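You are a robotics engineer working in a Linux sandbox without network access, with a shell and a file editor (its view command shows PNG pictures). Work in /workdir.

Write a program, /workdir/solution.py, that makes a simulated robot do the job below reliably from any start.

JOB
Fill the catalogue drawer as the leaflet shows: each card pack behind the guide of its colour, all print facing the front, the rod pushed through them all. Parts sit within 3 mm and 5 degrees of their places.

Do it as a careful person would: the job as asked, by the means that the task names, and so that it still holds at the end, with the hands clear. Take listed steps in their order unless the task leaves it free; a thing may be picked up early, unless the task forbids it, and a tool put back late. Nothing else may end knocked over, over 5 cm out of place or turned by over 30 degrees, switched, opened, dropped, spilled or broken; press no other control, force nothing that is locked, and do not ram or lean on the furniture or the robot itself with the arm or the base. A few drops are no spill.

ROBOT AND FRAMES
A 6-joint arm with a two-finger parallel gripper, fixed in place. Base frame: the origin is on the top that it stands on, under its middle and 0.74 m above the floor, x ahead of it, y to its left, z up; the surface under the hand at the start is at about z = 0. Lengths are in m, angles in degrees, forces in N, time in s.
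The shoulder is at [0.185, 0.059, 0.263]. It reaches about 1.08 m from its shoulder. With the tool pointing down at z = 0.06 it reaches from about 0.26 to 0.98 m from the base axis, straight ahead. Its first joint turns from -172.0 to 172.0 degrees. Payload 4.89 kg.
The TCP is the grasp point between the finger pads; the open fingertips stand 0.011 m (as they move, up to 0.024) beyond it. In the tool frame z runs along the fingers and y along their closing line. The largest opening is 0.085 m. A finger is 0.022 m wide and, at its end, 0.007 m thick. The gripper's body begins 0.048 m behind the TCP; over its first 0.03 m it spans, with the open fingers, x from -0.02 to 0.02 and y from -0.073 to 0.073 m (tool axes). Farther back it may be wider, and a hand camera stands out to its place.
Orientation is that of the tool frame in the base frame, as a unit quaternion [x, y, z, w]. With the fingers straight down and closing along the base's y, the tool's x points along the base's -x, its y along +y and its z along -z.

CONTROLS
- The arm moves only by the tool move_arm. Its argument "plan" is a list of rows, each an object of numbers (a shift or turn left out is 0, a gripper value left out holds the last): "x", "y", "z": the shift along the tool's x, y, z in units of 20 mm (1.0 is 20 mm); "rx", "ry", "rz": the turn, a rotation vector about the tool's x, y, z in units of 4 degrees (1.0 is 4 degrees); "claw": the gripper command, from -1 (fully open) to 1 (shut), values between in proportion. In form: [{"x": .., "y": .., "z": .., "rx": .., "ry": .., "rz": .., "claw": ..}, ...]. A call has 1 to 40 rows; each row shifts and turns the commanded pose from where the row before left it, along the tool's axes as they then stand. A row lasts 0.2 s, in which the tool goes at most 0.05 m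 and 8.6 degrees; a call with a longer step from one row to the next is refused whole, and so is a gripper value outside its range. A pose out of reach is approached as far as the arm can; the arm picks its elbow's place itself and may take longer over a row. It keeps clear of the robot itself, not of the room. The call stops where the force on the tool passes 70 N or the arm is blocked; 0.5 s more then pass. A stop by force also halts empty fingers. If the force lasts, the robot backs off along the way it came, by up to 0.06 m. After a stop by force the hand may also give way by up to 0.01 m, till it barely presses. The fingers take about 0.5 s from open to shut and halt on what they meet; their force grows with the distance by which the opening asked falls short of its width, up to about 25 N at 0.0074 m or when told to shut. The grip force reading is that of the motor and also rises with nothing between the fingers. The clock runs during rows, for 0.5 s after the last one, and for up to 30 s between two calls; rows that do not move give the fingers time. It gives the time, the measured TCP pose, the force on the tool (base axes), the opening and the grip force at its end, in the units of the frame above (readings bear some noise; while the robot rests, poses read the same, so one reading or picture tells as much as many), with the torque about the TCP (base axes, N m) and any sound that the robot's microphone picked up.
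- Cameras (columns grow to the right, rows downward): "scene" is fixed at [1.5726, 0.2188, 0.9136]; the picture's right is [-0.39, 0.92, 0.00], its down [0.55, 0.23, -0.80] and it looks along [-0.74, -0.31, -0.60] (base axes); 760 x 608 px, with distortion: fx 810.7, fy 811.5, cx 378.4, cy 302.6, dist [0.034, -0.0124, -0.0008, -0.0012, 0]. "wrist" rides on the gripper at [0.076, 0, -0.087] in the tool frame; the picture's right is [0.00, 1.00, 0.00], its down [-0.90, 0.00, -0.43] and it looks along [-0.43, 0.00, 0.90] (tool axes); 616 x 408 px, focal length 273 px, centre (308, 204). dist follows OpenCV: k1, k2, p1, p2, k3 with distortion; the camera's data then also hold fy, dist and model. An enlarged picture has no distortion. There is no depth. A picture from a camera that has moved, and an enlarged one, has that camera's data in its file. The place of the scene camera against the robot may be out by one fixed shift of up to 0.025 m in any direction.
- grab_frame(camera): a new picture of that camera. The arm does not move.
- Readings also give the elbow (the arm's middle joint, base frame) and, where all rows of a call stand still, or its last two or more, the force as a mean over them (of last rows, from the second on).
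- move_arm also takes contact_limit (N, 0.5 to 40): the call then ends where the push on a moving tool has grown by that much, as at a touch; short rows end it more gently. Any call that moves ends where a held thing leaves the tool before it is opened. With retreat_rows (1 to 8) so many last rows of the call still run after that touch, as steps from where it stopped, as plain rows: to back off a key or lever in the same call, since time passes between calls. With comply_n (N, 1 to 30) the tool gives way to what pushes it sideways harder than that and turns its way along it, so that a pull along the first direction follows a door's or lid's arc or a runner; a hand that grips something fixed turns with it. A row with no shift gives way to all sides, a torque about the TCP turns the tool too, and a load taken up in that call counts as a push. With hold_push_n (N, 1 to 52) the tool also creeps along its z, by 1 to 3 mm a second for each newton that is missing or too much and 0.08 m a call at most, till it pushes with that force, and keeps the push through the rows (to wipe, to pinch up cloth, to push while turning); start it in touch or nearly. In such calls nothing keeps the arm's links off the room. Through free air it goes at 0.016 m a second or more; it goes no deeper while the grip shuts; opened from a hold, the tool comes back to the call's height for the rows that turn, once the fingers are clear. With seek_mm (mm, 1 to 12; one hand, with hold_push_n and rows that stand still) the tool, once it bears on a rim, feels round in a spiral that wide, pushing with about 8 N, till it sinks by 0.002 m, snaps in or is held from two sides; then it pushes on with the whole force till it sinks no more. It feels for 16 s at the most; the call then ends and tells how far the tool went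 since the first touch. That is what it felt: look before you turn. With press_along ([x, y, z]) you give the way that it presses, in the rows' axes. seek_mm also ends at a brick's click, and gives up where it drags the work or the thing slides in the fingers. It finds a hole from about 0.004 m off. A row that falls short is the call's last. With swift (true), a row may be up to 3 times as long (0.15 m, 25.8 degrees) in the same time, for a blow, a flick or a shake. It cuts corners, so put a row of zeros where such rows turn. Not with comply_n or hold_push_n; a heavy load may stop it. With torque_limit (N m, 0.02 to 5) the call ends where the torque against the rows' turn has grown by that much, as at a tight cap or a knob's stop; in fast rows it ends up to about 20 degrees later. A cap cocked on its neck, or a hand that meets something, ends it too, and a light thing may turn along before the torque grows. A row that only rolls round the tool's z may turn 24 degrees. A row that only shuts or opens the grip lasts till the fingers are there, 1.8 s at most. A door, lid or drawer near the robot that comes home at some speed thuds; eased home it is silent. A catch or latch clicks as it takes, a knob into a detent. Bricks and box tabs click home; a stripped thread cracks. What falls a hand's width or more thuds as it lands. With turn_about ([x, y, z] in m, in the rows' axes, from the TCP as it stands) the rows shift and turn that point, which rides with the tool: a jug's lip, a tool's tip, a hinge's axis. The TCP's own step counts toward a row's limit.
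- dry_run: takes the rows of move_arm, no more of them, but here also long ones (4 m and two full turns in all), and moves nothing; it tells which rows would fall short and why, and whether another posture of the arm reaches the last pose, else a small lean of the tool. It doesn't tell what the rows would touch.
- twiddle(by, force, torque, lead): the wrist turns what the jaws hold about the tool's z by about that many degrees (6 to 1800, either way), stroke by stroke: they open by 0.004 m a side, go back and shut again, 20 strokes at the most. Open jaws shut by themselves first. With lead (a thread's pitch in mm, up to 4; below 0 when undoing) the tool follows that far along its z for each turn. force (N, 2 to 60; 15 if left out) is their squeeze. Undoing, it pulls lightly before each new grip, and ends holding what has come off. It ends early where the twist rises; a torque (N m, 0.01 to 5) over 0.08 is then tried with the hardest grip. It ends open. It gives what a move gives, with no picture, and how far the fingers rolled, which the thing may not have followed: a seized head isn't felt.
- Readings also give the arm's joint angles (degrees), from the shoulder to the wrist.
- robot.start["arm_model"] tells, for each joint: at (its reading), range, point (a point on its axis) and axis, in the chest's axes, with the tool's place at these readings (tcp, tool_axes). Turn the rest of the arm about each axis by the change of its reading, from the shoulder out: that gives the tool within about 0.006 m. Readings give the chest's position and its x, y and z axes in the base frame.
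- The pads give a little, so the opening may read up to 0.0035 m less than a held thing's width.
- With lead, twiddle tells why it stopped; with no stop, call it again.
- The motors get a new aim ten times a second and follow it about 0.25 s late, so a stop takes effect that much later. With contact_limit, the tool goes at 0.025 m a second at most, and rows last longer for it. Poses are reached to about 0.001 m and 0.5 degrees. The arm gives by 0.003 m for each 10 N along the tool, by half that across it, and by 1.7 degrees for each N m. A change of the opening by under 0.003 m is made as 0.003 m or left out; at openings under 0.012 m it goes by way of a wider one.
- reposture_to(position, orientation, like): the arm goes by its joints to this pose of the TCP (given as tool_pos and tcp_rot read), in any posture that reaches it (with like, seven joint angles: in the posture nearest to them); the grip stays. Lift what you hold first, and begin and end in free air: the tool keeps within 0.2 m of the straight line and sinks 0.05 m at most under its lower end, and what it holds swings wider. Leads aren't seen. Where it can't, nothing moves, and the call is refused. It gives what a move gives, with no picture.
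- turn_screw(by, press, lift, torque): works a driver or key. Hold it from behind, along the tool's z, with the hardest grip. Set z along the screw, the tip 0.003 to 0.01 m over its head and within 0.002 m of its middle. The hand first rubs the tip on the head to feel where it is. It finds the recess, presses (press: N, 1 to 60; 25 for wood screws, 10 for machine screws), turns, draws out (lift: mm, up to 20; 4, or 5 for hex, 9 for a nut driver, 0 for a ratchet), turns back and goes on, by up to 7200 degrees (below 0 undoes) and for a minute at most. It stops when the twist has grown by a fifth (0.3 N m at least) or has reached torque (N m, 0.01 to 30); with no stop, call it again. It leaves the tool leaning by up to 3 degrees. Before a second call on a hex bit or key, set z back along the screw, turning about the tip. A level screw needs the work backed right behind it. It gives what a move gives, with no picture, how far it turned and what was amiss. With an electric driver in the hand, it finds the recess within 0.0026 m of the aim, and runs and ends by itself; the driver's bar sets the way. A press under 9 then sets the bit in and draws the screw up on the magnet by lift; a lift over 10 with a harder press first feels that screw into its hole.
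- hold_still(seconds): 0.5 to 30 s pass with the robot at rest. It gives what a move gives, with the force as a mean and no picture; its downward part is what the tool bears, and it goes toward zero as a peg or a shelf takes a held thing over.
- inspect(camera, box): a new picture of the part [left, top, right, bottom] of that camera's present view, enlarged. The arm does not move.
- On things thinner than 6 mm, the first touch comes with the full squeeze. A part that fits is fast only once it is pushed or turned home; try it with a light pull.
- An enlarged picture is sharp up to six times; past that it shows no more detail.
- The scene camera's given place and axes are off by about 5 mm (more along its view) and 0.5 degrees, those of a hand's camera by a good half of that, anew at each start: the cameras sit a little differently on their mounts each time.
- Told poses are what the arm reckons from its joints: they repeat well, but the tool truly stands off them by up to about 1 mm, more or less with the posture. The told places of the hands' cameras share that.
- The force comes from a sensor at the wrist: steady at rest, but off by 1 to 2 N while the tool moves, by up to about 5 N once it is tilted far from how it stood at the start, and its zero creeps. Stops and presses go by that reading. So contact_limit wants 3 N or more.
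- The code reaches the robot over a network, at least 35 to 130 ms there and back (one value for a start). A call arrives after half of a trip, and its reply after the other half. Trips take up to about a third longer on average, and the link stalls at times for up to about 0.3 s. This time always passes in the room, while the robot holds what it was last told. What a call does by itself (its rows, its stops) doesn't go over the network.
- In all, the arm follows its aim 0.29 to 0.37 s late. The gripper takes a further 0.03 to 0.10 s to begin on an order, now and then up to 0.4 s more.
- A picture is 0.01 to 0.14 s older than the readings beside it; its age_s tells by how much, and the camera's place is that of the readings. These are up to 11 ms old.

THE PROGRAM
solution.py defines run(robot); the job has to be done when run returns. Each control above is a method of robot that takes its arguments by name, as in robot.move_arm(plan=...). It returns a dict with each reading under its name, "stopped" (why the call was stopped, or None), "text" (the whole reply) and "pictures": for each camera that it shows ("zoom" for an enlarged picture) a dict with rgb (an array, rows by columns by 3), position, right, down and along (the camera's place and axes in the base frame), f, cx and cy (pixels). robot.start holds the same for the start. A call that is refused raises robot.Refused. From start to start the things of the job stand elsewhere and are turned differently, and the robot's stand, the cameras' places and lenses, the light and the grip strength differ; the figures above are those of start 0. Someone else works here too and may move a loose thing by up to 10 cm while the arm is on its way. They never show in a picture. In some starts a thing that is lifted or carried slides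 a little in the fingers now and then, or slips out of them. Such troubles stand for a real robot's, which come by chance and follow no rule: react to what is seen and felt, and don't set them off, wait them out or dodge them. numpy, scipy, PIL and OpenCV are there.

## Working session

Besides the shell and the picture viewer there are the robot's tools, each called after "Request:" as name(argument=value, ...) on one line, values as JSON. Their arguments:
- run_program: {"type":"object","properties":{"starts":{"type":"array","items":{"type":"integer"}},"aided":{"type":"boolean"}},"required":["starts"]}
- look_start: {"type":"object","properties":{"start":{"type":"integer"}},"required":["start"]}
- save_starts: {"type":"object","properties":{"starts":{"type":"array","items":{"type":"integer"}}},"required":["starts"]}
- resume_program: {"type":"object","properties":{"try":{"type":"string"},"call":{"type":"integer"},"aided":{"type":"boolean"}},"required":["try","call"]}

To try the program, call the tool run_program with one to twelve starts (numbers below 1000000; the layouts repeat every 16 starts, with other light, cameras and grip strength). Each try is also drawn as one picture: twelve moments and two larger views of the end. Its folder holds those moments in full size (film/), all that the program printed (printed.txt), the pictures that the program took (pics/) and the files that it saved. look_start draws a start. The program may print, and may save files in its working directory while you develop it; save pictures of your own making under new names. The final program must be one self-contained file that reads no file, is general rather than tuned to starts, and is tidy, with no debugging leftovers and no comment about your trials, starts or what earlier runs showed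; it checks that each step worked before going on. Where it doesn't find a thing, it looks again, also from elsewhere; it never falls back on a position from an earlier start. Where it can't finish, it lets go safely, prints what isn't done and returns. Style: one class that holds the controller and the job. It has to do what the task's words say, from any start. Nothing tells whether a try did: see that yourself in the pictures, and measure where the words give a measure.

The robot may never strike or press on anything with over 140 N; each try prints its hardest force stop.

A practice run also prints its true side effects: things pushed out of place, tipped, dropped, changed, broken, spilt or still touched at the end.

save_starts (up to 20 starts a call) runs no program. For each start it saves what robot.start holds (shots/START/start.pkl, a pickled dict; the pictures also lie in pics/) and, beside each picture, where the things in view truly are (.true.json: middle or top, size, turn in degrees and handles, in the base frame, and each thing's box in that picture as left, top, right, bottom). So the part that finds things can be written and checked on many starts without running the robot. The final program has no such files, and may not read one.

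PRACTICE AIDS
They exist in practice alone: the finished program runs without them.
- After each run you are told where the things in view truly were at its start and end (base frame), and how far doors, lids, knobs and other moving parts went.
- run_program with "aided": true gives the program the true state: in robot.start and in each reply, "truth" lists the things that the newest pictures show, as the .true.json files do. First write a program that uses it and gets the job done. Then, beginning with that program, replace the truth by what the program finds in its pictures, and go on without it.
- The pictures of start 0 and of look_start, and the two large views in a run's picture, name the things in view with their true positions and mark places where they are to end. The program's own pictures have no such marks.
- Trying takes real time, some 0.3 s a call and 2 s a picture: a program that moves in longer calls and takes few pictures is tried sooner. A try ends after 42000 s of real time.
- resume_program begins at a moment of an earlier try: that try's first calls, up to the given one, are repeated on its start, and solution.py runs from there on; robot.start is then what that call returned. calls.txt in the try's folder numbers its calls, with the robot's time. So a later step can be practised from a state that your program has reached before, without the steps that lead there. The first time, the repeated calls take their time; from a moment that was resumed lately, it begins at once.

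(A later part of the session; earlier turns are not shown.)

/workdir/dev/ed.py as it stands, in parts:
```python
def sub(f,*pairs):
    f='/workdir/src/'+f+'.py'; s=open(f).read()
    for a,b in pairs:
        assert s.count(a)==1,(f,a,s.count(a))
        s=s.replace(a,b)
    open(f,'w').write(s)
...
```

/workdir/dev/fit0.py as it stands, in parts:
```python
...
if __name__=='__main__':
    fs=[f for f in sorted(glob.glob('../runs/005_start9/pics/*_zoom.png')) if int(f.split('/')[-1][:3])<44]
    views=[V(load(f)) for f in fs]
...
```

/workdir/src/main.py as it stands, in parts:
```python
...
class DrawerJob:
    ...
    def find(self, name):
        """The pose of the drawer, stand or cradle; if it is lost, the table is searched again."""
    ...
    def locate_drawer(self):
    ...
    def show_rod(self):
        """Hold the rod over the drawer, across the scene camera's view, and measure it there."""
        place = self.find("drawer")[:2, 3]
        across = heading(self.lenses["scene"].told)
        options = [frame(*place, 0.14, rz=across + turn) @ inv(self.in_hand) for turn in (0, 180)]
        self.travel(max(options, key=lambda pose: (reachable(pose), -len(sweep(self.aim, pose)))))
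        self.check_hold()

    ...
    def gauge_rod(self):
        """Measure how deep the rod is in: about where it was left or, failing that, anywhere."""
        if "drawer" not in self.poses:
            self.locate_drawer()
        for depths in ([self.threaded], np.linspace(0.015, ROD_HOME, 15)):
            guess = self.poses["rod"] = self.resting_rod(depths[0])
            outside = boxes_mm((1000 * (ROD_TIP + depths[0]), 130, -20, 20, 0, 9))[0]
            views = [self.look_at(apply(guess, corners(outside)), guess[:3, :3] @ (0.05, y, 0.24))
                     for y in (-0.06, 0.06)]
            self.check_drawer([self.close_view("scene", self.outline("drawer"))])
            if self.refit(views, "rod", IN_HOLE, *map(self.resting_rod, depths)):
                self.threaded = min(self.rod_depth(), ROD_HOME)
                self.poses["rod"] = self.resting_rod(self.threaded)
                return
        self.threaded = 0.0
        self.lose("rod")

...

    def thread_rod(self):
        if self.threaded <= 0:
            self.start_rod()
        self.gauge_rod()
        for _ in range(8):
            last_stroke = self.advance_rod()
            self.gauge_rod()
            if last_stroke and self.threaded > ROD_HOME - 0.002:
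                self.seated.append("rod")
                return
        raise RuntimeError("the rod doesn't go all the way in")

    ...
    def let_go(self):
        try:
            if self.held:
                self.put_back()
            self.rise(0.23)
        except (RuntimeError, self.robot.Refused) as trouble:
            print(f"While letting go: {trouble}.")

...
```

View /workdir/runs/068_start165/film.png

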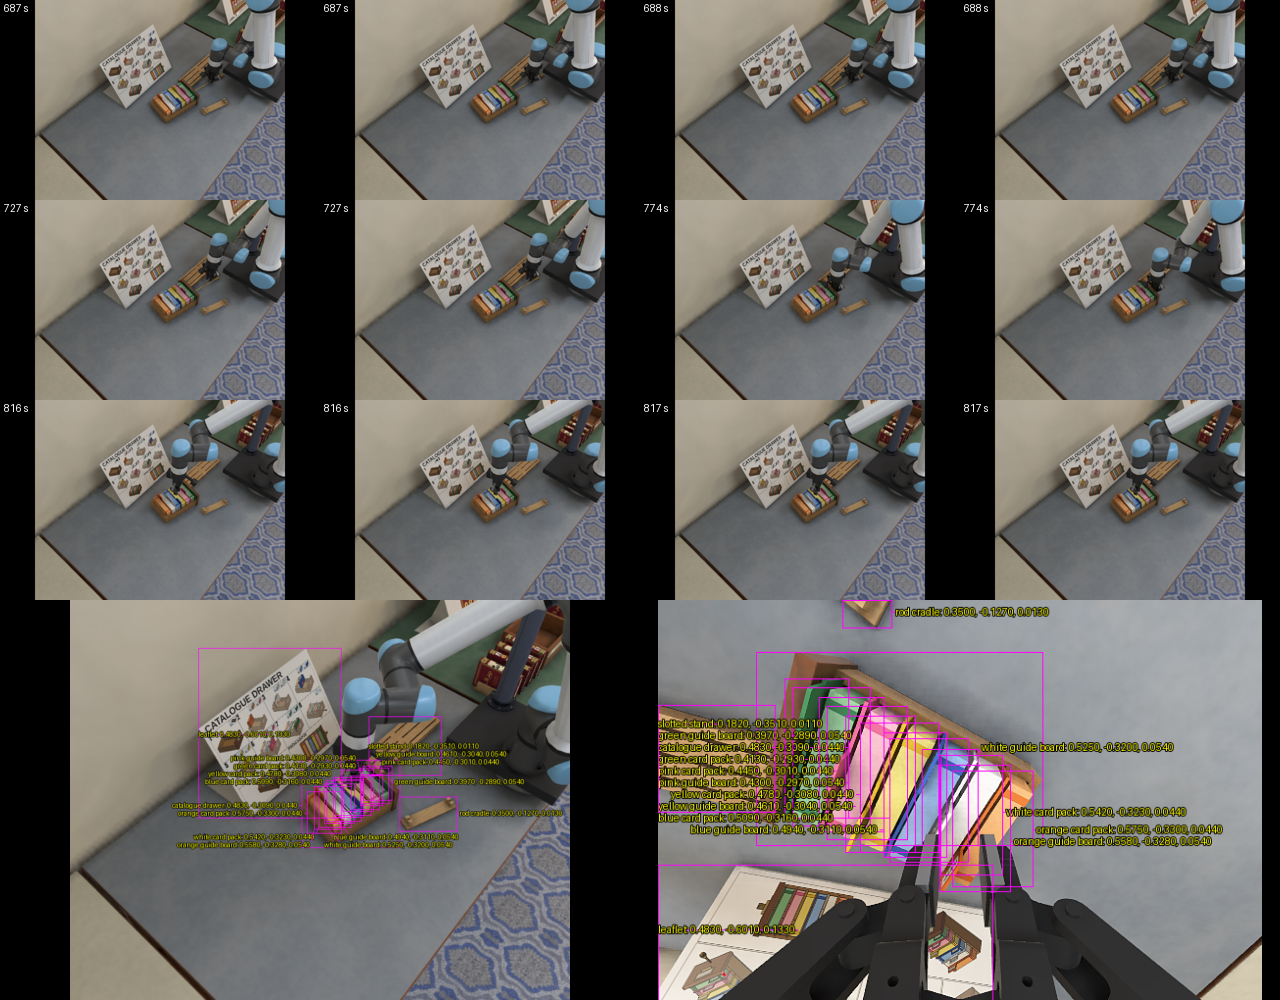

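```bash
cd /workdir && cp -r src src_v68 && python3 - <<'E'
import sys; sys.path.insert(0,'dev')
from ed import *
import inspect; print(inspect.getsource(sub))
E
```

```text
def sub(f,*pairs):
    f='/workdir/src/'+f+'.py'; s=open(f).read()
    for a,b in pairs:
        assert s.count(a)==1,(f,a,s.count(a))
        s=s.replace(a,b)
    open(f,'w').write(s)
```

```bash
cd /workdir && python3 - <<'E'
import sys; sys.path.insert(0,'dev')
from ed import *
sub('e',
('''anywhere."""
        if "drawer" not in self.poses:
            self.locate_drawer()
''','''anywhere."""
'''),
('''    def thread_rod(self):
''','''    def thread_rod(self):
        if "drawer" not in self.poses:
            self.locate_drawer()
'''),
('''place = self.find("drawer")[:2, 3]''','''place = self.poses["drawer"][:2, 3]'''),
('''        except (RuntimeError, self.robot.Refused) as trouble:
            print(f"Stopping: {trouble}.")''','''        except Exception as trouble:
            print(f"Stopping: {trouble}.")'''))
E
sh dev/mk.sh && cp src/main.py solution.py && python3 -m pyflakes solution.py 2>&1 | head; awk 'length>100' solution.py; grep -n "truth\|open(\|pickle" solution.py; md5sum solution.py
cat > dev/chk.py <<'E'
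# chk.py < pasted "truly, at the end" lines
import sys,re,numpy as np
ORDER=("orange","white","blue","yellow","pink","green")
def check(line):
    T={m[0].strip():(np.array(eval(m[1])),float(m[2]),m[3]) for m in re.findall(r'([a-z ]+) middle (\[[^\]]*\]), turned (-?[\d.]+) degrees([^;]*)',line)}
    c,yaw,_=T['catalogue drawer']; out=[]
    def offs(yaw):
        a=np.radians(yaw); R=np.array([[np.cos(a),np.sin(a),0],[-np.sin(a),np.cos(a),0],[0,0,1]]); o={}
        for k,col in enumerate(ORDER):
            for n,x,z in ((col+' card pack',-.093+.033*k,.044),(col+' guide board',-.0765+.033*k,.054)):
                if n in T: o[n]=np.r_[1e3*(R@(T[n][0]-c*[1,1,0])-[x,0,z]),(T[n][1]-yaw-90+180)%360-180]
        n='brass drawer rod'
        if n in T: o[n]=np.r_[1e3*(R@(T[n][0]-c*[1,1,0])-[.01,0,.017]),(T[n][1]-yaw+180)%360-180]
        return o
    o=offs(yaw); w=max(o,key=lambda n:np.linalg.norm(o[n][:3]))
    return f"n={len(o)} worst {w} {np.round(o[w][:3],1)} |{np.linalg.norm(o[w][:3]):.1f}| maxyaw {max(abs(v[3]) for v in o.values()):.0f} rod {np.round(o['brass drawer rod'],1) if 'brass drawer rod' in o else None} {[ (n,t[2]) for n,t in T.items() if t[2].strip()]}"
if __name__=='__main__':
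    for l in sys.stdin:
        if 'middle' in l: print(l[:4],check(l))
E
```

```text
python3.13: No module named pyflakes
7dd902c458ee8b60923c7c4cec132015  solution.py
```

Request:
run_program(starts=[200])

```text
start 200: the program ran to its end; ended at 679 s after 402 calls; force stops 0; side effects: none; picture: runs/069_start200/film.png
truly, at the start (base frame, m): catalogue drawer middle [0.434, -0.346, 0.044], turned -168.0 degrees; green card pack middle [0.65, -0.328, 0.038], turned -177.0 degrees; green guide board middle [0.002, -0.33, 0.053], turned -177.0 degrees; pink card pack middle [0.776, -0.162, 0.038], turned -168.0 degrees; pink guide board middle [0.16, -0.291, 0.053], turned -177.0 degrees; yellow card pack middle [0.712, -0.427, 0.038], turned -81.0 degrees; yellow guide board middle [0.163, -0.351, 0.053], turned -177.0 degrees; blue card pack middle [0.835, -0.456, 0.038], turned 167.0 degrees; white card pack middle [0.574, -0.146, 0.038], turned 146.0 degrees; white guide board middle [0.003, -0.36, 0.053], turned -177.0 degrees; orange card pack middle [0.856, -0.263, 0.038], turned -161.0 degrees; orange guide board middle [0.161, -0.321, 0.053], turned -177.0 degrees; brass drawer rod middle [0.332, -0.07, 0.022], turned 168.0 degrees; rod cradle middle [0.313, -0.065, 0.013], turned 168.0 degrees
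truly, at the end (base frame, m): catalogue drawer middle [0.434, -0.35, 0.044], turned -167.0 degrees; green card pack middle [0.365, -0.367, 0.044], turned -77.0 degrees; green guide board middle [0.349, -0.37, 0.054], turned -77.0 degrees; pink card pack middle [0.397, -0.359, 0.044], turned -76.0 degrees; pink guide board middle [0.381, -0.363, 0.054], turned -77.0 degrees; yellow card pack middle [0.428, -0.352, 0.044], turned -77.0 degrees; yellow guide board middle [0.412, -0.356, 0.054], turned -77.0 degrees; blue card pack middle [0.461, -0.345, 0.044], turned -76.0 degrees; blue guide board middle [0.445, -0.347, 0.054], turned -77.0 degrees; white card pack middle [0.493, -0.336, 0.044], turned -76.0 degrees; white guide board middle [0.477, -0.34, 0.054], turned -77.0 degrees; orange card pack middle [0.526, -0.328, 0.044], turned -76.0 degrees; orange guide board middle [0.509, -0.333, 0.054], turned -77.0 degrees; rod cradle middle [0.313, -0.065, 0.013], turned 168.0 degrees; leaflet middle [0.489, -0.61, 0.133], turned 178.0 degrees; slotted stand middle [0.082, -0.326, 0.011], turned -177.0 degrees
The drawer is filled.
```

```bash
cd /workdir && ls runs/069_start200 runs/069_start200/film; ls runs/069_start200/pics | tail -16; cat runs/069_start200/printed.txt; tail -3 runs/069_start200/calls.txt
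```

```text
runs/069_start200:
calls.txt
film
film.png
pics
printed.txt
solution.py

runs/069_start200/film:
00_0s.png
01_25s.png
02_66s.png
03_92s.png
04_127s.png
05_165s.png
06_221s.png
07_282s.png
08_353s.png
09_440s.png
10_580s.png
11_679s.png
426_zoom.json
426_zoom.png
427_zoom.json
427_zoom.png
439_zoom.json
439_zoom.png
441_zoom.json
441_zoom.png
442_zoom.json
442_zoom.png
444_zoom.json
444_zoom.png
446_zoom.json
446_zoom.png
447_zoom.json
447_zoom.png
The drawer is filled.
400 678.3 s move_arm
401 678.3 s inspect
402 679.2 s inspect
```

View /workdir/runs/069_start200/film.png

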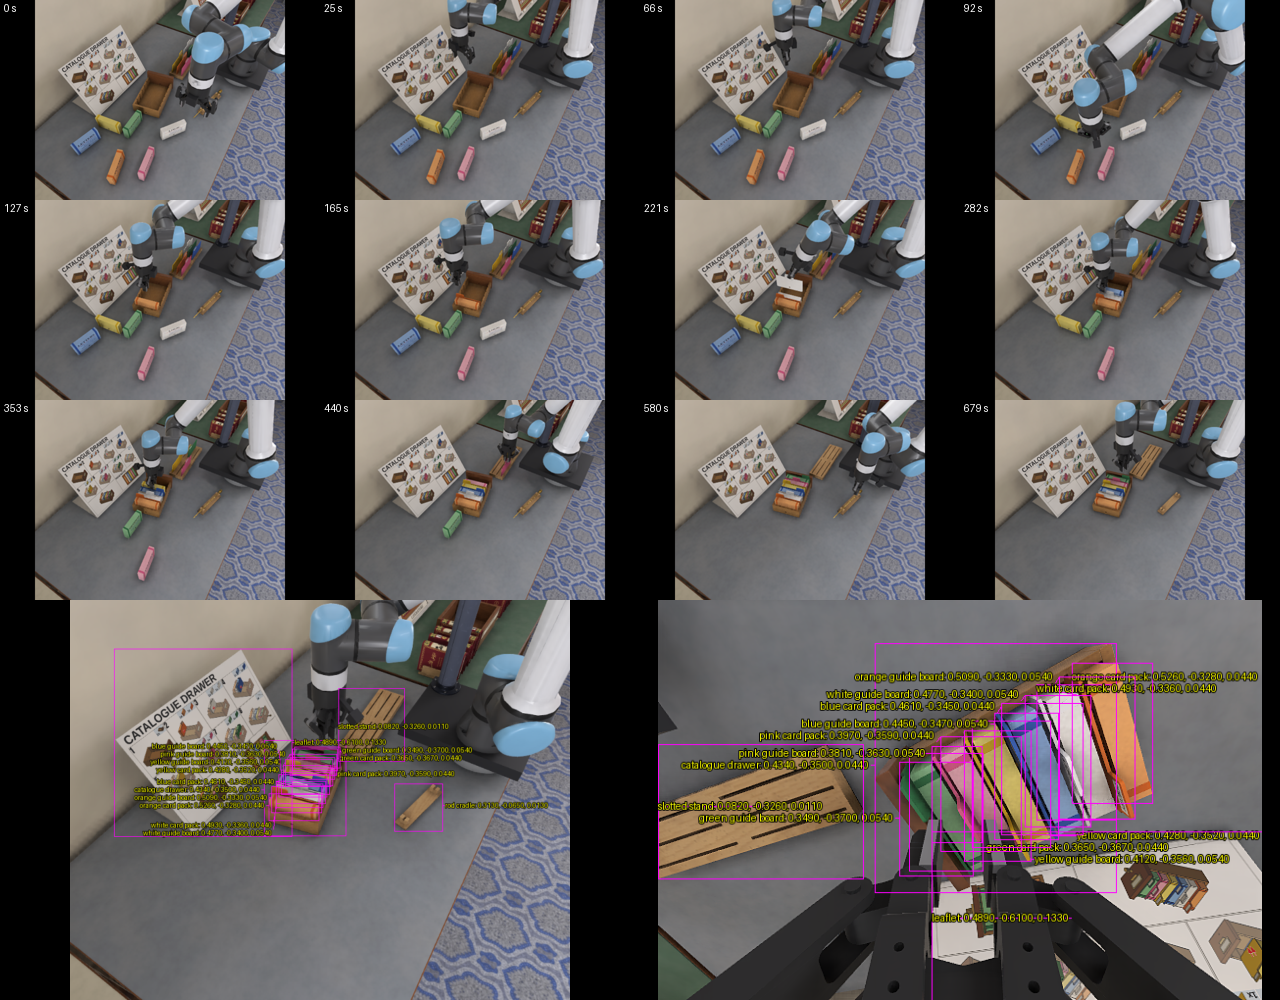

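```bash
cd /workdir && cat > dev/knobs.py <<'E'
# knobs.py GLOB out.png : the last two close-ups of the rod's knob in each run
import sys,glob,cv2,numpy as np
tiles=[]
for r in sorted(glob.glob('/workdir/runs/'+sys.argv[1])):
    ps=sorted(glob.glob(r+'/pics/*_zoom.png'),key=lambda p:int(p.split('/')[-1].split('_')[0]))
    t=np.hstack([cv2.resize(cv2.imread(p),(308,204),interpolation=cv2.INTER_AREA) for p in ps[-6:-4]])
    cv2.putText(t,r.split('start')[-1],(5,20),0,.7,(0,255,255),2); tiles.append(t)
if len(tiles)%2: tiles.append(0*tiles[0])
cv2.imwrite(sys.argv[2],np.vstack([np.hstack(tiles[i:i+2]) for i in range(0,len(tiles),2)]))
E
python3 dev/knobs.py '069*' /tmp/k.png
cat > dev/chk2.py <<'E'
# compact input: start  dx dy yaw  then x y (mm) of green pack, green guide, pink pack ... orange guide
import sys,numpy as np
for l in sys.stdin:
    v=list(map(float,l.split()))
    if not v: continue
    c=np.array(v[1:3]); P=np.array(v[4:]).reshape(12,2); x=np.array([[-93+33*k,-76.5+33*k] for k in range(5,-1,-1)]).ravel()
    a=np.radians(v[3]); R=np.array([[np.cos(a),np.sin(a)],[-np.sin(a),np.cos(a)]])
    o=(P-c)@R.T-np.c_[x,0*x]; n=np.linalg.norm(o,axis=1)
    print(int(v[0]),'worst pack %.1f'%n[::2].max(),np.round(o[::2][n[::2].argmax()],1),'worst guide %.1f'%n[1::2].max())
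E
echo "200 434 -350 -167 365 -367 349 -370 397 -359 381 -363 428 -352 412 -356 461 -345 445 -347 493 -336 477 -340 526 -328 509 -333" | python3 dev/chk2.py
```

```text
200 worst pack 1.8 [-1.6 -0.7] worst guide 1.2
```

View /tmp/k.png

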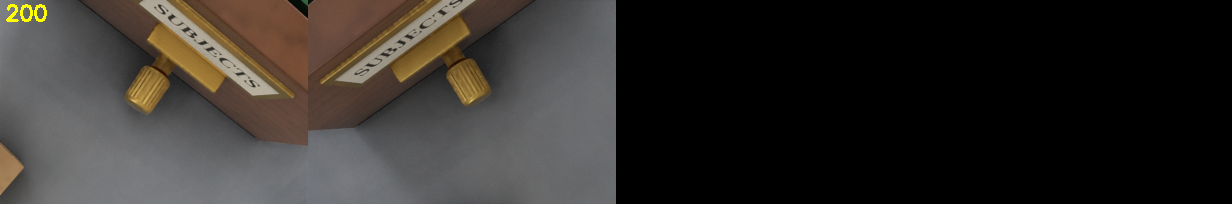

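Request:
run_program(starts=[201,202,203,204,205,206,207,208,209,210,211,212])

```text
start 201: the program ran to its end; ended at 713 s after 383 calls; force stops 0; side effects: none; picture: runs/070_start201/film.png
truly, at the start (base frame, m): catalogue drawer middle [0.504, -0.377, 0.044], turned -171.0 degrees; green card pack middle [0.721, -0.361, 0.038], turned 172.0 degrees; green guide board middle [0.071, -0.43, 0.053], turned -179.0 degrees; pink card pack middle [0.795, -0.24, 0.038], turned 80.0 degrees; pink guide board middle [0.23, -0.397, 0.053], turned -179.0 degrees; yellow card pack middle [0.736, -0.444, 0.038], turned -176.0 degrees; yellow guide board middle [0.232, -0.457, 0.053], turned -179.0 degrees; blue card pack middle [0.886, -0.491, 0.038], turned -145.0 degrees; blue guide board middle [0.071, -0.4, 0.053], turned -179.0 degrees; white card pack middle [0.656, -0.156, 0.038], turned 66.0 degrees; white guide board middle [0.072, -0.46, 0.053], turned -179.0 degrees; orange card pack middle [0.902, -0.301, 0.038], turned -175.0 degrees; orange guide board middle [0.231, -0.427, 0.053], turned -179.0 degrees; brass drawer rod middle [0.318, -0.146, 0.022], turned -168.0 degrees; rod cradle middle [0.299, -0.15, 0.013], turned -168.0 degrees
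truly, at the end (base frame, m): catalogue drawer middle [0.496, -0.351, 0.044], turned 178.0 degrees; green card pack middle [0.424, -0.35, 0.044], turned -92.0 degrees; green guide board middle [0.408, -0.348, 0.054], turned -92.0 degrees; pink card pack middle [0.456, -0.349, 0.044], turned -91.0 degrees; pink guide board middle [0.44, -0.349, 0.054], turned -92.0 degrees; yellow card pack middle [0.49, -0.35, 0.044], turned -92.0 degrees; yellow guide board middle [0.473, -0.351, 0.054], turned -92.0 degrees; blue card pack middle [0.523, -0.352, 0.044], turned -92.0 degrees; blue guide board middle [0.506, -0.35, 0.054], turned -92.0 degrees; white card pack middle [0.556, -0.353, 0.044], turned -92.0 degrees; white guide board middle [0.539, -0.352, 0.054], turned -92.0 degrees; orange card pack middle [0.589, -0.354, 0.044], turned -92.0 degrees; orange guide board middle [0.573, -0.354, 0.054], turned -92.0 degrees; rod cradle middle [0.299, -0.151, 0.013], turned -168.0 degrees; leaflet middle [0.55, -0.618, 0.133], turned 179.0 degrees; slotted stand middle [0.151, -0.428, 0.011], turned -179.0 degrees
The drawer is filled.

start 202: the program ran to its end; ended at 697 s after 399 calls; force stops 0; side effects: none; picture: runs/070_start202/film.png
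truly, at the start (base frame, m): catalogue drawer middle [0.447, -0.366, 0.044], turned 159.0 degrees; green card pack middle [0.674, -0.348, 0.038], turned 177.0 degrees; green guide board middle [0.024, -0.471, 0.053], turned -156.0 degrees; pink card pack middle [0.834, -0.147, 0.038], turned -178.0 degrees; pink guide board middle [0.158, -0.378, 0.053], turned -156.0 degrees; yellow card pack middle [0.681, -0.433, 0.038], turned -40.0 degrees; yellow guide board middle [0.182, -0.433, 0.053], turned -156.0 degrees; blue card pack middle [0.82, -0.531, 0.038], turned -164.0 degrees; blue guide board middle [0.012, -0.443, 0.053], turned -156.0 degrees; white card pack middle [0.649, -0.185, 0.038], turned 159.0 degrees; white guide board middle [0.036, -0.498, 0.053], turned -156.0 degrees; orange card pack middle [0.819, -0.442, 0.038], turned -156.0 degrees; orange guide board middle [0.17, -0.405, 0.053], turned -156.0 degrees; brass drawer rod middle [0.3, -0.128, 0.022], turned 162.0 degrees; rod cradle middle [0.281, -0.121, 0.013], turned 162.0 degrees
truly, at the end (base frame, m): catalogue drawer middle [0.447, -0.366, 0.044], turned 159.0 degrees; green card pack middle [0.38, -0.339, 0.044], turned -111.0 degrees; green guide board middle [0.365, -0.334, 0.054], turned -111.0 degrees; pink card pack middle [0.411, -0.351, 0.044], turned -111.0 degrees; pink guide board middle [0.396, -0.345, 0.054], turned -111.0 degrees; yellow card pack middle [0.441, -0.364, 0.044], turned -111.0 degrees; yellow guide board middle [0.426, -0.359, 0.054], turned -111.0 degrees; blue card pack middle [0.473, -0.376, 0.044], turned -111.0 degrees; blue guide board middle [0.458, -0.369, 0.054], turned -111.0 degrees; white card pack middle [0.503, -0.387, 0.044],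 turned -111.0 degrees; white guide board middle [0.488, -0.381, 0.054], turned -111.0 degrees; orange card pack middle [0.534, -0.399, 0.044], turned -111.0 degrees; orange guide board middle [0.518, -0.393, 0.054], turned -111.0 degrees; leaflet middle [0.525, -0.597, 0.133], turned 180.0 degrees; rod cradle middle [0.281, -0.12, 0.013], turned 161.0 degrees
The drawer is filled.

start 203: the program ran to its end; ended at 864 s after 454 calls; force stops 0; side effects: none; picture: runs/070_start203/film.png
truly, at the start (base frame, m): catalogue drawer middle [0.436, -0.365, 0.044], turned -179.0 degrees; green card pack middle [0.661, -0.366, 0.038], turned 175.0 degrees; green guide board middle [0.031, -0.438, 0.053], turned -177.0 degrees; pink card pack middle [0.811, -0.204, 0.038], turned -154.0 degrees; pink guide board middle [0.189, -0.399, 0.053], turned -177.0 degrees; yellow card pack middle [0.641, -0.413, 0.038], turned -180.0 degrees; yellow guide board middle [0.193, -0.459, 0.053], turned -177.0 degrees; blue card pack middle [0.831, -0.478, 0.038], turned 165.0 degrees; blue guide board middle [0.03, -0.408, 0.053], turned -177.0 degrees; white card pack middle [0.553, -0.175, 0.038], turned 82.0 degrees; white guide board middle [0.033, -0.468, 0.053], turned -177.0 degrees; orange card pack middle [0.849, -0.335, 0.038], turned 32.0 degrees; orange guide board middle [0.191, -0.429, 0.053], turned -177.0 degrees; brass drawer rod middle [0.269, -0.227, 0.022], turned 173.0 degrees; slotted stand middle [0.111, -0.433, 0.011], turned -177.0 degrees; rod cradle middle [0.249, -0.224, 0.013], turned 173.0 degrees
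truly, at the end (base frame, m): catalogue drawer middle [0.434, -0.354, 0.044], turned 177.0 degrees; green card pack middle [0.362, -0.349, 0.044], turned -93.0 degrees; green guide board middle [0.346, -0.35, 0.054], turned -93.0 degrees; pink card pack middle [0.394, -0.352, 0.044], turned -93.0 degrees; pink guide board middle [0.378, -0.351, 0.054], turned -93.0 degrees; yellow card pack middle [0.427, -0.354, 0.044], turned -93.0 degrees; yellow guide board middle [0.411, -0.353, 0.054], turned -93.0 degrees; blue card pack middle [0.461, -0.356, 0.044], turned -93.0 degrees; blue guide board middle [0.444, -0.356, 0.054], turned -93.0 degrees; white card pack middle [0.494, -0.357, 0.044], turned -93.0 degrees; white guide board middle [0.477, -0.357, 0.054], turned -93.0 degrees; orange card pack middle [0.527, -0.359, 0.044], turned -93.0 degrees; orange guide board middle [0.51, -0.358, 0.054], turned -93.0 degrees; rod cradle middle [0.249, -0.225, 0.013], turned 173.0 degrees; leaflet middle [0.535, -0.58, 0.133], turned -178.0 degrees; slotted stand middle [0.111, -0.433, 0.011], turned -177.0 degrees
Trying again: the white guide is in the fingers' way.
Trying again: the white guide isn't to be seen.
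The drawer is filled.

start 204: the program ran to its end; ended at 751 s after 418 calls; force stops 0; side effects: none; picture: runs/070_start204/film.png
truly, at the start (base frame, m): catalogue drawer middle [0.464, -0.369, 0.044], turned -178.0 degrees; green card pack middle [0.669, -0.331, 0.038], turned 179.0 degrees; green guide board middle [0.054, -0.414, 0.053], turned -168.0 degrees; pink card pack middle [0.873, -0.219, 0.038], turned -163.0 degrees; pink guide board middle [0.204, -0.352, 0.053], turned -168.0 degrees; yellow card pack middle [0.715, -0.415, 0.038], turned 137.0 degrees; yellow guide board middle [0.217, -0.411, 0.053], turned -168.0 degrees; blue card pack middle [0.886, -0.443, 0.038], turned -154.0 degrees; blue guide board middle [0.048, -0.385, 0.053], turned -168.0 degrees; white card pack middle [0.617, -0.167, 0.038], turned 16.0 degrees; white guide board middle [0.06, -0.443, 0.053], turned -168.0 degrees; orange card pack middle [0.819, -0.299, 0.038], turned -16.0 degrees; orange guide board middle [0.21, -0.382, 0.053], turned -168.0 degrees; brass drawer rod middle [0.272, -0.094, 0.022], turned 147.0 degrees; rod cradle middle [0.255, -0.082, 0.013], turned 147.0 degrees
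truly, at the end (base frame, m): catalogue drawer middle [0.459, -0.402, 0.044], turned -165.0 degrees; green card pack middle [0.389, -0.422, 0.044], turned -75.0 degrees; green guide board middle [0.374, -0.424, 0.054], turned -75.0 degrees; pink card pack middle [0.422, -0.412, 0.044], turned -75.0 degrees; pink guide board middle [0.406, -0.416, 0.054], turned -75.0 degrees; yellow card pack middle [0.453, -0.404, 0.044], turned -75.0 degrees; yellow guide board middle [0.438, -0.409, 0.054], turned -75.0 degrees; blue card pack middle [0.486, -0.395, 0.044], turned -75.0 degrees; blue guide board middle [0.469, -0.399, 0.054], turned -75.0 degrees; white card pack middle [0.518, -0.386, 0.044], turned -75.0 degrees; white guide board middle [0.502, -0.392, 0.054], turned -75.0 degrees; orange card pack middle [0.549, -0.379, 0.044], turned -75.0 degrees; orange guide board middle [0.533, -0.383, 0.054], turned -75.0 degrees; leaflet middle [0.523, -0.603, 0.133], turned -180.0 degrees; slotted stand middle [0.132, -0.398, 0.011], turned -168.0 degrees; rod cradle middle [0.254, -0.083, 0.013], turned 147.0 degrees
Trying again: the white pack slipped out of the fingers.
The drawer is filled.

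start 205: the program ran to its end; ended at 851 s after 482 calls; force stops 0; side effects: none; picture: runs/070_start205/film.png
truly, at the start (base frame, m): catalogue drawer middle [0.517, -0.359, 0.044], turned 175.0 degrees; green card pack middle [0.721, -0.367, 0.038], turned -172.0 degrees; green guide board middle [0.104, -0.393, 0.053], turned -175.0 degrees; pink card pack middle [0.834, -0.161, 0.038], turned -43.0 degrees; pink guide board middle [0.261, -0.349, 0.053], turned -175.0 degrees; yellow card pack middle [0.731, -0.42, 0.038], turned -177.0 degrees; yellow guide board middle [0.266, -0.409, 0.053], turned -175.0 degrees; blue card pack middle [0.884, -0.448, 0.038], turned 173.0 degrees; blue guide board middle [0.101, -0.363, 0.053], turned -175.0 degrees; white card pack middle [0.661, -0.153, 0.038], turned -173.0 degrees; white guide board middle [0.106, -0.423, 0.053], turned -175.0 degrees; orange card pack middle [0.915, -0.304, 0.038], turned -162.0 degrees; orange guide board middle [0.263, -0.379, 0.053], turned -175.0 degrees; brass drawer rod middle [0.317, -0.155, 0.022], turned -147.0 degrees; rod cradle middle [0.3, -0.166, 0.013], turned -147.0 degrees; leaflet middle [0.49, -0.58, 0.133], turned 178.0 degrees
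truly, at the end (base frame, m): catalogue drawer middle [0.513, -0.335, 0.044], turned 166.0 degrees; green card pack middle [0.444, -0.317, 0.044], turned -104.0 degrees; green guide board middle [0.427, -0.314, 0.054], turned -104.0 degrees; pink card pack middle [0.476, -0.326, 0.044], turned -105.0 degrees; pink guide board middle [0.46, -0.321, 0.054], turned -104.0 degrees; yellow card pack middle [0.508, -0.333, 0.044], turned -104.0 degrees; yellow guide board middle [0.492, -0.33, 0.054], turned -104.0 degrees; blue card pack middle [0.539, -0.343, 0.044], turned -104.0 degrees; blue guide board middle [0.524, -0.337, 0.054], turned -104.0 degrees; white card pack middle [0.572, -0.35, 0.044], turned -104.0 degrees; white guide board middle [0.556, -0.345, 0.054], turned -104.0 degrees; orange card pack middle [0.603, -0.358, 0.044], turned -104.0 degrees; orange guide board middle [0.587, -0.355, 0.054], turned -104.0 degrees; leaflet middle [0.49, -0.58, 0.133], turned 178.0 degrees; rod cradle middle [0.3, -0.166, 0.013], turned -147.0 degrees; slotted stand middle [0.184, -0.386, 0.011], turned -175.0 degrees
Trying again: the green pack met something on its way down.
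Trying again: the green guide slipped out of the fingers.
The drawer is filled.

start 206: the program ran to its end; ended at 711 s after 398 calls; force stops 0; side effects: none; picture: runs/070_start206/film.png
truly, at the start (base frame, m): catalogue drawer middle [0.426, -0.344, 0.044], turned 172.0 degrees; green card pack middle [0.676, -0.341, 0.038], turned 175.0 degrees; green guide board middle [0.032, -0.348, 0.053], turned 171.0 degrees; pink card pack middle [0.849, -0.2, 0.038], turned 146.0 degrees; pink guide board middle [0.194, -0.343, 0.053], turned 171.0 degrees; yellow card pack middle [0.691, -0.44, 0.038], turned -176.0 degrees; yellow guide board middle [0.185, -0.403, 0.053], turned 171.0 degrees; blue card pack middle [0.877, -0.459, 0.038], turned -150.0 degrees; blue guide board middle [0.036, -0.318, 0.053], turned 171.0 degrees; white card pack middle [0.693, -0.22, 0.038], turned -173.0 degrees; white guide board middle [0.027, -0.377, 0.053], turned 171.0 degrees; orange card pack middle [0.822, -0.357, 0.038], turned -163.0 degrees; orange guide board middle [0.19, -0.373, 0.053], turned 171.0 degrees; brass drawer rod middle [0.325, -0.155, 0.022], turned -163.0 degrees; rod cradle middle [0.305, -0.161, 0.013], turned -163.0 degrees
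truly, at the end (base frame, m): catalogue drawer middle [0.425, -0.336, 0.044], turned 169.0 degrees; green card pack middle [0.355, -0.322, 0.044], turned -101.0 degrees; green guide board middle [0.339, -0.318, 0.054], turned -102.0 degrees; pink card pack middle [0.387, -0.328, 0.044], turned -102.0 degrees; pink guide board middle [0.371, -0.325, 0.054], turned -101.0 degrees; yellow card pack middle [0.42, -0.335, 0.044], turned -102.0 degrees; yellow guide board middle [0.402, -0.332, 0.054], turned -101.0 degrees; blue card pack middle [0.451, -0.341, 0.044], turned -101.0 degrees; blue guide board middle [0.435, -0.337, 0.054], turned -101.0 degrees; white card pack middle [0.484, -0.348, 0.044], turned -101.0 degrees; white guide board middle [0.468, -0.344, 0.054], turned -101.0 degrees; orange card pack middle [0.517, -0.354, 0.044], turned -101.0 degrees; orange guide board middle [0.5, -0.351, 0.054], turned -101.0 degrees; rod cradle middle [0.305, -0.161, 0.013], turned -163.0 degrees; leaflet middle [0.58, -0.62, 0.133], turned -179.0 degrees; slotted stand middle [0.111, -0.36, 0.011], turned 171.0 degrees
The drawer is filled.

start 207: the program ran to its end; ended at 831 s after 457 calls; force stops 0; side effects: none; picture: runs/070_start207/film.png
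truly, at the start (base frame, m): catalogue drawer middle [0.511, -0.285, 0.044], turned -180.0 degrees; green card pack middle [0.72, -0.295, 0.038], turned -178.0 degrees; green guide board middle [0.121, -0.311, 0.053], turned -175.0 degrees; pink card pack middle [0.898, -0.218, 0.038], turned 170.0 degrees; pink guide board middle [0.278, -0.269, 0.053], turned -175.0 degrees; yellow card pack middle [0.797, -0.376, 0.038], turned -33.0 degrees; yellow guide board middle [0.283, -0.328, 0.053], turned -175.0 degrees; blue card pack middle [0.842, -0.508, 0.038], turned -50.0 degrees; blue guide board middle [0.119, -0.281, 0.053], turned -175.0 degrees; white card pack middle [0.742, -0.113, 0.038], turned 142.0 degrees; orange card pack middle [0.882, -0.293, 0.038], turned 174.0 degrees; orange guide board middle [0.281, -0.298, 0.053], turned -175.0 degrees; brass drawer rod middle [0.314, -0.083, 0.022], turned -176.0 degrees
truly, at the end (base frame, m): catalogue drawer middle [0.506, -0.251, 0.044], turned 167.0 degrees; green card pack middle [0.436, -0.233, 0.044], turned -103.0 degrees; green guide board middle [0.419, -0.23, 0.054], turned -103.0 degrees; pink card pack middle [0.468, -0.241, 0.044], turned -103.0 degrees; pink guide board middle [0.451, -0.239, 0.054], turned -103.0 degrees; yellow card pack middle [0.5, -0.249, 0.044], turned -103.0 degrees; yellow guide board middle [0.484, -0.246, 0.054], turned -104.0 degrees; blue card pack middle [0.531, -0.256, 0.044], turned -103.0 degrees; blue guide board middle [0.516, -0.253, 0.054], turned -104.0 degrees; white card pack middle [0.565, -0.264, 0.044], turned -103.0 degrees; white guide board middle [0.548, -0.261, 0.054], turned -103.0 degrees; orange card pack middle [0.597, -0.272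, 0.044], turned -103.0 degrees; orange guide board middle [0.58, -0.268, 0.054], turned -103.0 degrees; rod cradle middle [0.294, -0.085, 0.013], turned -176.0 degrees; leaflet middle [0.422, -0.568, 0.133], turned 180.0 degrees; slotted stand middle [0.201, -0.305, 0.011], turned -175.0 degrees
Trying again: the blue pack met something on its way down.
The drawer is filled.

start 208: the program ran to its end; ended at 740 s after 407 calls; force stops 0; side effects: none; picture: runs/070_start208/film.png
truly, at the start (base frame, m): catalogue drawer middle [0.495, -0.215, 0.044], turned -180.0 degrees; green card pack middle [0.719, -0.214, 0.038], turned -180.0 degrees; green guide board middle [0.118, -0.299, 0.053], turned -178.0 degrees; pink card pack middle [0.86, -0.043, 0.038], turned 143.0 degrees; pink guide board middle [0.277, -0.263, 0.053], turned -178.0 degrees; yellow card pack middle [0.746, -0.355, 0.038], turned 166.0 degrees; yellow guide board middle [0.279, -0.323, 0.053], turned -178.0 degrees; blue card pack middle [0.921, -0.413, 0.038], turned 158.0 degrees; blue guide board middle [0.117, -0.269, 0.053], turned -178.0 degrees; white card pack middle [0.573, -0.096, 0.038], turned -11.0 degrees; white guide board middle [0.119, -0.329, 0.053], turned -178.0 degrees; orange card pack middle [0.922, -0.194, 0.038], turned 146.0 degrees; orange guide board middle [0.278, -0.293, 0.053], turned -178.0 degrees; brass drawer rod middle [0.352, -0.052, 0.022], turned 167.0 degrees; slotted stand middle [0.198, -0.296, 0.011], turned -178.0 degrees; leaflet middle [0.546, -0.515, 0.133], turned -178.0 degrees
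truly, at the end (base frame, m): catalogue drawer middle [0.495, -0.215, 0.044], turned -180.0 degrees; green card pack middle [0.424, -0.215, 0.044], turned -90.0 degrees; green guide board middle [0.407, -0.216, 0.054], turned -90.0 degrees; pink card pack middle [0.456, -0.215, 0.044], turned -90.0 degrees; pink guide board middle [0.439, -0.216, 0.054], turned -90.0 degrees; yellow card pack middle [0.49, -0.215, 0.044], turned -90.0 degrees; yellow guide board middle [0.473, -0.215, 0.054], turned -90.0 degrees; blue card pack middle [0.524, -0.215, 0.044], turned -90.0 degrees; blue guide board middle [0.506, -0.214, 0.054], turned -90.0 degrees; white card pack middle [0.555, -0.215, 0.044], turned -90.0 degrees; white guide board middle [0.539, -0.215, 0.054], turned -90.0 degrees; orange card pack middle [0.588, -0.215, 0.044], turned -90.0 degrees; orange guide board middle [0.572, -0.215, 0.054], turned -90.0 degrees; rod cradle middle [0.332, -0.048, 0.013], turned 167.0 degrees; leaflet middle [0.546, -0.515, 0.133], turned -178.0 degrees; slotted stand middle [0.198, -0.296, 0.011], turned -178.0 degrees
The drawer is filled.

start 209: the program ran to its end; ended at 928 s after 492 calls; force stops 0; side effects: none; picture: runs/070_start209/film.png
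truly, at the start (base frame, m): catalogue drawer middle [0.492, -0.298, 0.044], turned 177.0 degrees; green card pack middle [0.694, -0.292, 0.038], turned 177.0 degrees; green guide board middle [0.116, -0.338, 0.053], turned 178.0 degrees; pink card pack middle [0.916, -0.124, 0.038], turned -147.0 degrees; pink guide board middle [0.277, -0.314, 0.053], turned 178.0 degrees; yellow card pack middle [0.722, -0.377, 0.038], turned 152.0 degrees; yellow guide board middle [0.274, -0.374, 0.053], turned 178.0 degrees; blue card pack middle [0.863, -0.368, 0.038], turned -27.0 degrees; blue guide board middle [0.117, -0.308, 0.053], turned 178.0 degrees; white card pack middle [0.73, -0.165, 0.038], turned -179.0 degrees; white guide board middle [0.114, -0.368, 0.053], turned 178.0 degrees; orange card pack middle [0.857, -0.264, 0.038], turned -160.0 degrees; orange guide board middle [0.275, -0.344, 0.053], turned 178.0 degrees; brass drawer rod middle [0.335, -0.072, 0.022], turned -151.0 degrees; rod cradle middle [0.317, -0.082, 0.013], turned -151.0 degrees; slotted stand middle [0.196, -0.341, 0.011], turned 178.0 degrees
truly, at the end (base frame, m): catalogue drawer middle [0.49, -0.287, 0.044], turned 172.0 degrees; green card pack middle [0.418, -0.275, 0.044], turned -98.0 degrees; green guide board middle [0.403, -0.275, 0.054], turned -98.0 degrees; pink card pack middle [0.452, -0.281, 0.044], turned -98.0 degrees; pink guide board middle [0.436, -0.28, 0.054], turned -98.0 degrees; yellow card pack middle [0.485, -0.287, 0.044], turned -98.0 degrees; yellow guide board middle [0.468, -0.284, 0.054], turned -98.0 degrees; blue card pack middle [0.517, -0.289, 0.044], turned -98.0 degrees; blue guide board middle [0.501, -0.288, 0.054], turned -98.0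 degrees; white card pack middle [0.55, -0.294, 0.044], turned -98.0 degrees; white guide board middle [0.534, -0.293, 0.054], turned -98.0 degrees; orange card pack middle [0.582, -0.299, 0.044], turned -98.0 degrees; orange guide board middle [0.566, -0.298, 0.054], turned -98.0 degrees; leaflet middle [0.567, -0.56, 0.133], turned -177.0 degrees; rod cradle middle [0.318, -0.083, 0.013], turned -152.0 degrees; slotted stand middle [0.196, -0.341, 0.011], turned 178.0 degrees
Trying again: the yellow pack slipped out of the fingers.
Trying again: the pink guide slipped out of the fingers.
The drawer is filled.

start 210: the program ran to its end; ended at 909 s after 481 calls; force stops 0; side effects: none; picture: runs/070_start210/film.png
truly, at the start (base frame, m): catalogue drawer middle [0.462, -0.297, 0.044], turned 176.0 degrees; green card pack middle [0.677, -0.296, 0.038], turned 165.0 degrees; green guide board middle [0.081, -0.295, 0.053], turned 178.0 degrees; pink card pack middle [0.85, -0.113, 0.038], turned 58.0 degrees; pink guide board middle [0.242, -0.272, 0.053], turned 178.0 degrees; yellow card pack middle [0.667, -0.383, 0.038], turned 178.0 degrees; yellow guide board middle [0.239, -0.332, 0.053], turned 178.0 degrees; blue card pack middle [0.927, -0.363, 0.038], turned 170.0 degrees; blue guide board middle [0.082, -0.265, 0.053], turned 178.0 degrees; white card pack middle [0.681, -0.103, 0.038], turned 162.0 degrees; white guide board middle [0.079, -0.325, 0.053], turned 178.0 degrees; orange card pack middle [0.755, -0.204, 0.038], turned -176.0 degrees; orange guide board middle [0.24, -0.302, 0.053], turned 178.0 degrees; brass drawer rod middle [0.329, -0.045, 0.022], turned -156.0 degrees; rod cradle middle [0.31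, -0.053, 0.013], turned -156.0 degrees
truly, at the end (base frame, m): catalogue drawer middle [0.458, -0.266, 0.044], turned 164.0 degrees; green card pack middle [0.389, -0.245, 0.044], turned -106.0 degrees; green guide board middle [0.373, -0.242, 0.054], turned -106.0 degrees; pink card pack middle [0.421, -0.255, 0.044], turned -106.0 degrees; pink guide board middle [0.405, -0.251, 0.054], turned -106.0 degrees; yellow card pack middle [0.453, -0.265, 0.044], turned -106.0 degrees; yellow guide board middle [0.436, -0.26, 0.054], turned -106.0 degrees; blue card pack middle [0.485, -0.273, 0.044], turned -106.0 degrees; blue guide board middle [0.468, -0.268, 0.054], turned -106.0 degrees; white card pack middle [0.516, -0.282, 0.044], turned -106.0 degrees; white guide board middle [0.5, -0.278, 0.054], turned -106.0 degrees; orange card pack middle [0.548, -0.292, 0.044], turned -106.0 degrees; orange guide board middle [0.532, -0.287, 0.054], turned -106.0 degrees; rod cradle middle [0.311, -0.053, 0.013], turned -156.0 degrees; leaflet middle [0.621, -0.535, 0.133], turned -175.0 degrees; slotted stand middle [0.16, -0.299, 0.011], turned 178.0 degrees
Trying again: the blue guide slipped out of the fingers.
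Trying again: the pink pack slipped out of the fingers.
The drawer is filled.

start 211: the program ran to its end; ended at 705 s after 386 calls; force stops 0; side effects: none; picture: runs/070_start211/film.png
truly, at the start (base frame, m): catalogue drawer middle [0.436, -0.288, 0.044], turned -171.0 degrees; green card pack middle [0.669, -0.295, 0.038], turned -179.0 degrees; green guide board middle [0.018, -0.324, 0.053], turned -176.0 degrees; pink card pack middle [0.787, -0.119, 0.038], turned 147.0 degrees; pink guide board middle [0.176, -0.283, 0.053], turned -176.0 degrees; yellow card pack middle [0.636, -0.382, 0.038], turned 125.0 degrees; yellow guide board middle [0.18, -0.343, 0.053], turned -176.0 degrees; blue card pack middle [0.777, -0.443, 0.038], turned 156.0 degrees; blue guide board middle [0.016, -0.294, 0.053], turned -176.0 degrees; white card pack middle [0.51, -0.072, 0.038], turned -144.0 degrees; white guide board middle [0.02, -0.353, 0.053], turned -176.0 degrees; orange card pack middle [0.817, -0.34, 0.038], turned 149.0 degrees; orange guide board middle [0.178, -0.313, 0.053], turned -176.0 degrees; brass drawer rod middle [0.26, -0.132, 0.022], turned -164.0 degrees; leaflet middle [0.461, -0.561, 0.133], turned -178.0 degrees; rod cradle middle [0.241, -0.136, 0.013], turned -164.0 degrees
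truly, at the end (base frame, m): catalogue drawer middle [0.436, -0.319, 0.044], turned -158.0 degrees; green card pack middle [0.37, -0.345, 0.044], turned -68.0 degrees; green guide board middle [0.354, -0.351, 0.054], turned -68.0 degrees; pink card pack middle [0.4, -0.334, 0.044], turned -68.0 degrees; pink guide board middle [0.385, -0.34, 0.054], turned -68.0 degrees; yellow card pack middle [0.432, -0.322, 0.044], turned -68.0 degrees; yellow guide board middle [0.416, -0.328, 0.054], turned -68.0 degrees; blue card pack middle [0.461, -0.31, 0.044], turned -68.0 degrees; blue guide board middle [0.446, -0.315, 0.054], turned -68.0 degrees; white card pack middle [0.492, -0.297, 0.044], turned -68.0 degrees; white guide board middle [0.477, -0.303, 0.054], turned -68.0 degrees; orange card pack middle [0.523, -0.285, 0.044], turned -68.0 degrees; orange guide board middle [0.508, -0.292, 0.054], turned -68.0 degrees; brass drawer rod middle [0.427, -0.324, 0.017], turned -158.0 degrees; rod cradle middle [0.241, -0.137, 0.013], turned -164.0 degrees; leaflet middle [0.461, -0.561, 0.133], turned -178.0 degrees
The drawer is filled.

start 212: the program ran to its end; ended at 796 s after 430 calls; force stops 0; side effects: none; picture: runs/070_start212/film.png
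truly, at the start (base frame, m): catalogue drawer middle [0.5, -0.284, 0.044], turned 177.0 degrees; green card pack middle [0.731, -0.289, 0.038], turned 176.0 degrees; green guide board middle [0.116, -0.293, 0.053], turned 165.0 degrees; pink card pack middle [0.84, -0.071, 0.038], turned -68.0 degrees; pink guide board middle [0.279, -0.307, 0.053], turned 165.0 degrees; yellow card pack middle [0.7, -0.364, 0.038], turned 179.0 degrees; yellow guide board middle [0.263, -0.365, 0.053], turned 165.0 degrees; blue card pack middle [0.853, -0.461, 0.038], turned 18.0 degrees; blue guide board middle [0.124, -0.264, 0.053], turned 165.0 degrees; white card pack middle [0.713, -0.196, 0.038], turned 176.0 degrees; white guide board middle [0.108, -0.322, 0.053], turned 165.0 degrees; orange card pack middle [0.904, -0.247, 0.038], turned -175.0 degrees; orange guide board middle [0.271, -0.336, 0.053], turned 165.0 degrees; brass drawer rod middle [0.334, -0.037, 0.022], turned 157.0 degrees; rod cradle middle [0.316, -0.029, 0.013], turned 157.0 degrees
truly, at the end (base frame, m): catalogue drawer middle [0.498, -0.269, 0.044], turned 171.0 degrees; green card pack middle [0.426, -0.256, 0.044], turned -99.0 degrees; green guide board middle [0.411, -0.255, 0.054], turned -99.0 degrees; pink card pack middle [0.459, -0.263, 0.044], turned -99.0 degrees; pink guide board middle [0.444, -0.261, 0.054], turned -99.0 degrees; yellow card pack middle [0.492, -0.268, 0.044], turned -99.0 degrees; yellow guide board middle [0.476, -0.265, 0.054], turned -99.0 degrees; blue card pack middle [0.525, -0.273, 0.044], turned -99.0 degrees; blue guide board middle [0.509, -0.27, 0.054], turned -99.0 degrees; white card pack middle [0.557, -0.278, 0.044], turned -99.0 degrees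; white guide board middle [0.541, -0.276, 0.054], turned -99.0 degrees; orange card pack middle [0.59, -0.284, 0.044], turned -99.0 degrees; orange guide board middle [0.574, -0.28, 0.054], turned -99.0 degrees; leaflet middle [0.5, -0.547, 0.133], turned 179.0 degrees; rod cradle middle [0.316, -0.029, 0.013], turned 157.0 degrees; slotted stand middle [0.194, -0.314, 0.011], turned 165.0 degrees
The drawer is filled.
```

```bash
cd /workdir && cp solution.py dev/solution_v70.py && python3 dev/chk2.py <<'E'
201 496 -351 178 424 -350 408 -348 456 -349 440 -349 490 -350 473 -351 523 -352 506 -350 556 -353 539 -352 589 -354 573 -354
202 447 -366 159 380 -339 365 -334 411 -351 396 -345 441 -364 426 -359 473 -376 458 -369 503 -387 488 -381 534 -399 518 -393
203 434 -354 177 362 -349 346 -350 394 -352 378 -351 427 -354 411 -353 461 -356 444 -356 494 -357 477 -357 527 -359 510 -358
204 459 -402 -165 389 -422 374 -424 422 -412 406 -416 453 -404 438 -409 486 -395 469 -399 518 -386 502 -392 549 -379 533 -383
205 513 -335 166 444 -317 427 -314 476 -326 460 -321 508 -333 492 -330 539 -343 524 -337 572 -350 556 -345 603 -358 587 -355
206 425 -336 169 355 -322 339 -318 387 -328 371 -325 420 -335 402 -332 451 -341 435 -337 484 -348 468 -344 517 -354 500 -351
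207 506 -251 167 436 -233 419 -230 468 -241 451 -239 500 -249 484 -246 531 -256 516 -253 565 -264 548 -261 597 -272 580 -268
208 495 -215 -180 424 -215 407 -216 456 -215 439 -216 490 -215 473 -215 524 -215 506 -214 555 -215 539 -215 588 -215 572 -215
209 490 -287 172 418 -275 403 -275 452 -281 436 -280 485 -287 468 -284 517 -289 501 -288 550 -294 534 -293 582 -299 566 -298
210 458 -266 164 389 -245 373 -242 421 -255 405 -251 453 -265 436 -260 485 -273 468 -268 516 -282 500 -278 548 -292 532 -287
211 436 -319 -158 370 -345 354 -351 400 -334 385 -340 432 -322 416 -328 461 -310 446 -315 492 -297 477 -303 523 -285 508 -292
212 498 -269 171 426 -256 411 -255 459 -263 444 -261 492 -268 476 -265 525 -273 509 -270 557 -278 541 -276 590 -284 574 -280
E
python3 dev/knobs.py '070*' /tmp/k.png
```

```text
201 worst pack 1.5 [-0.   1.5] worst guide 1.5
202 worst pack 1.2 [ 0.2 -1.2] worst guide 1.4
203 worst pack 1.2 [ 0.2 -1.2] worst guide 1.5
204 worst pack 1.4 [0.8 1.2] worst guide 1.6
205 worst pack 1.5 [-0.2  1.5] worst guide 1.5
206 worst pack 0.9 [-0.9 -0. ] worst guide 1.4
207 worst pack 1.8 [ 0.3 -1.8] worst guide 1.3
208 worst pack 2.0 [-2.  0.] worst guide 1.1
209 worst pack 2.1 [ 1.  -1.9] worst guide 1.2
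210 worst pack 1.2 [ 0.1 -1.2] worst guide 0.9
211 worst pack 1.7 [-1.2  1.3] worst guide 2.0
212 worst pack 1.9 [ 1.1 -1.6] worst guide 1.1
```

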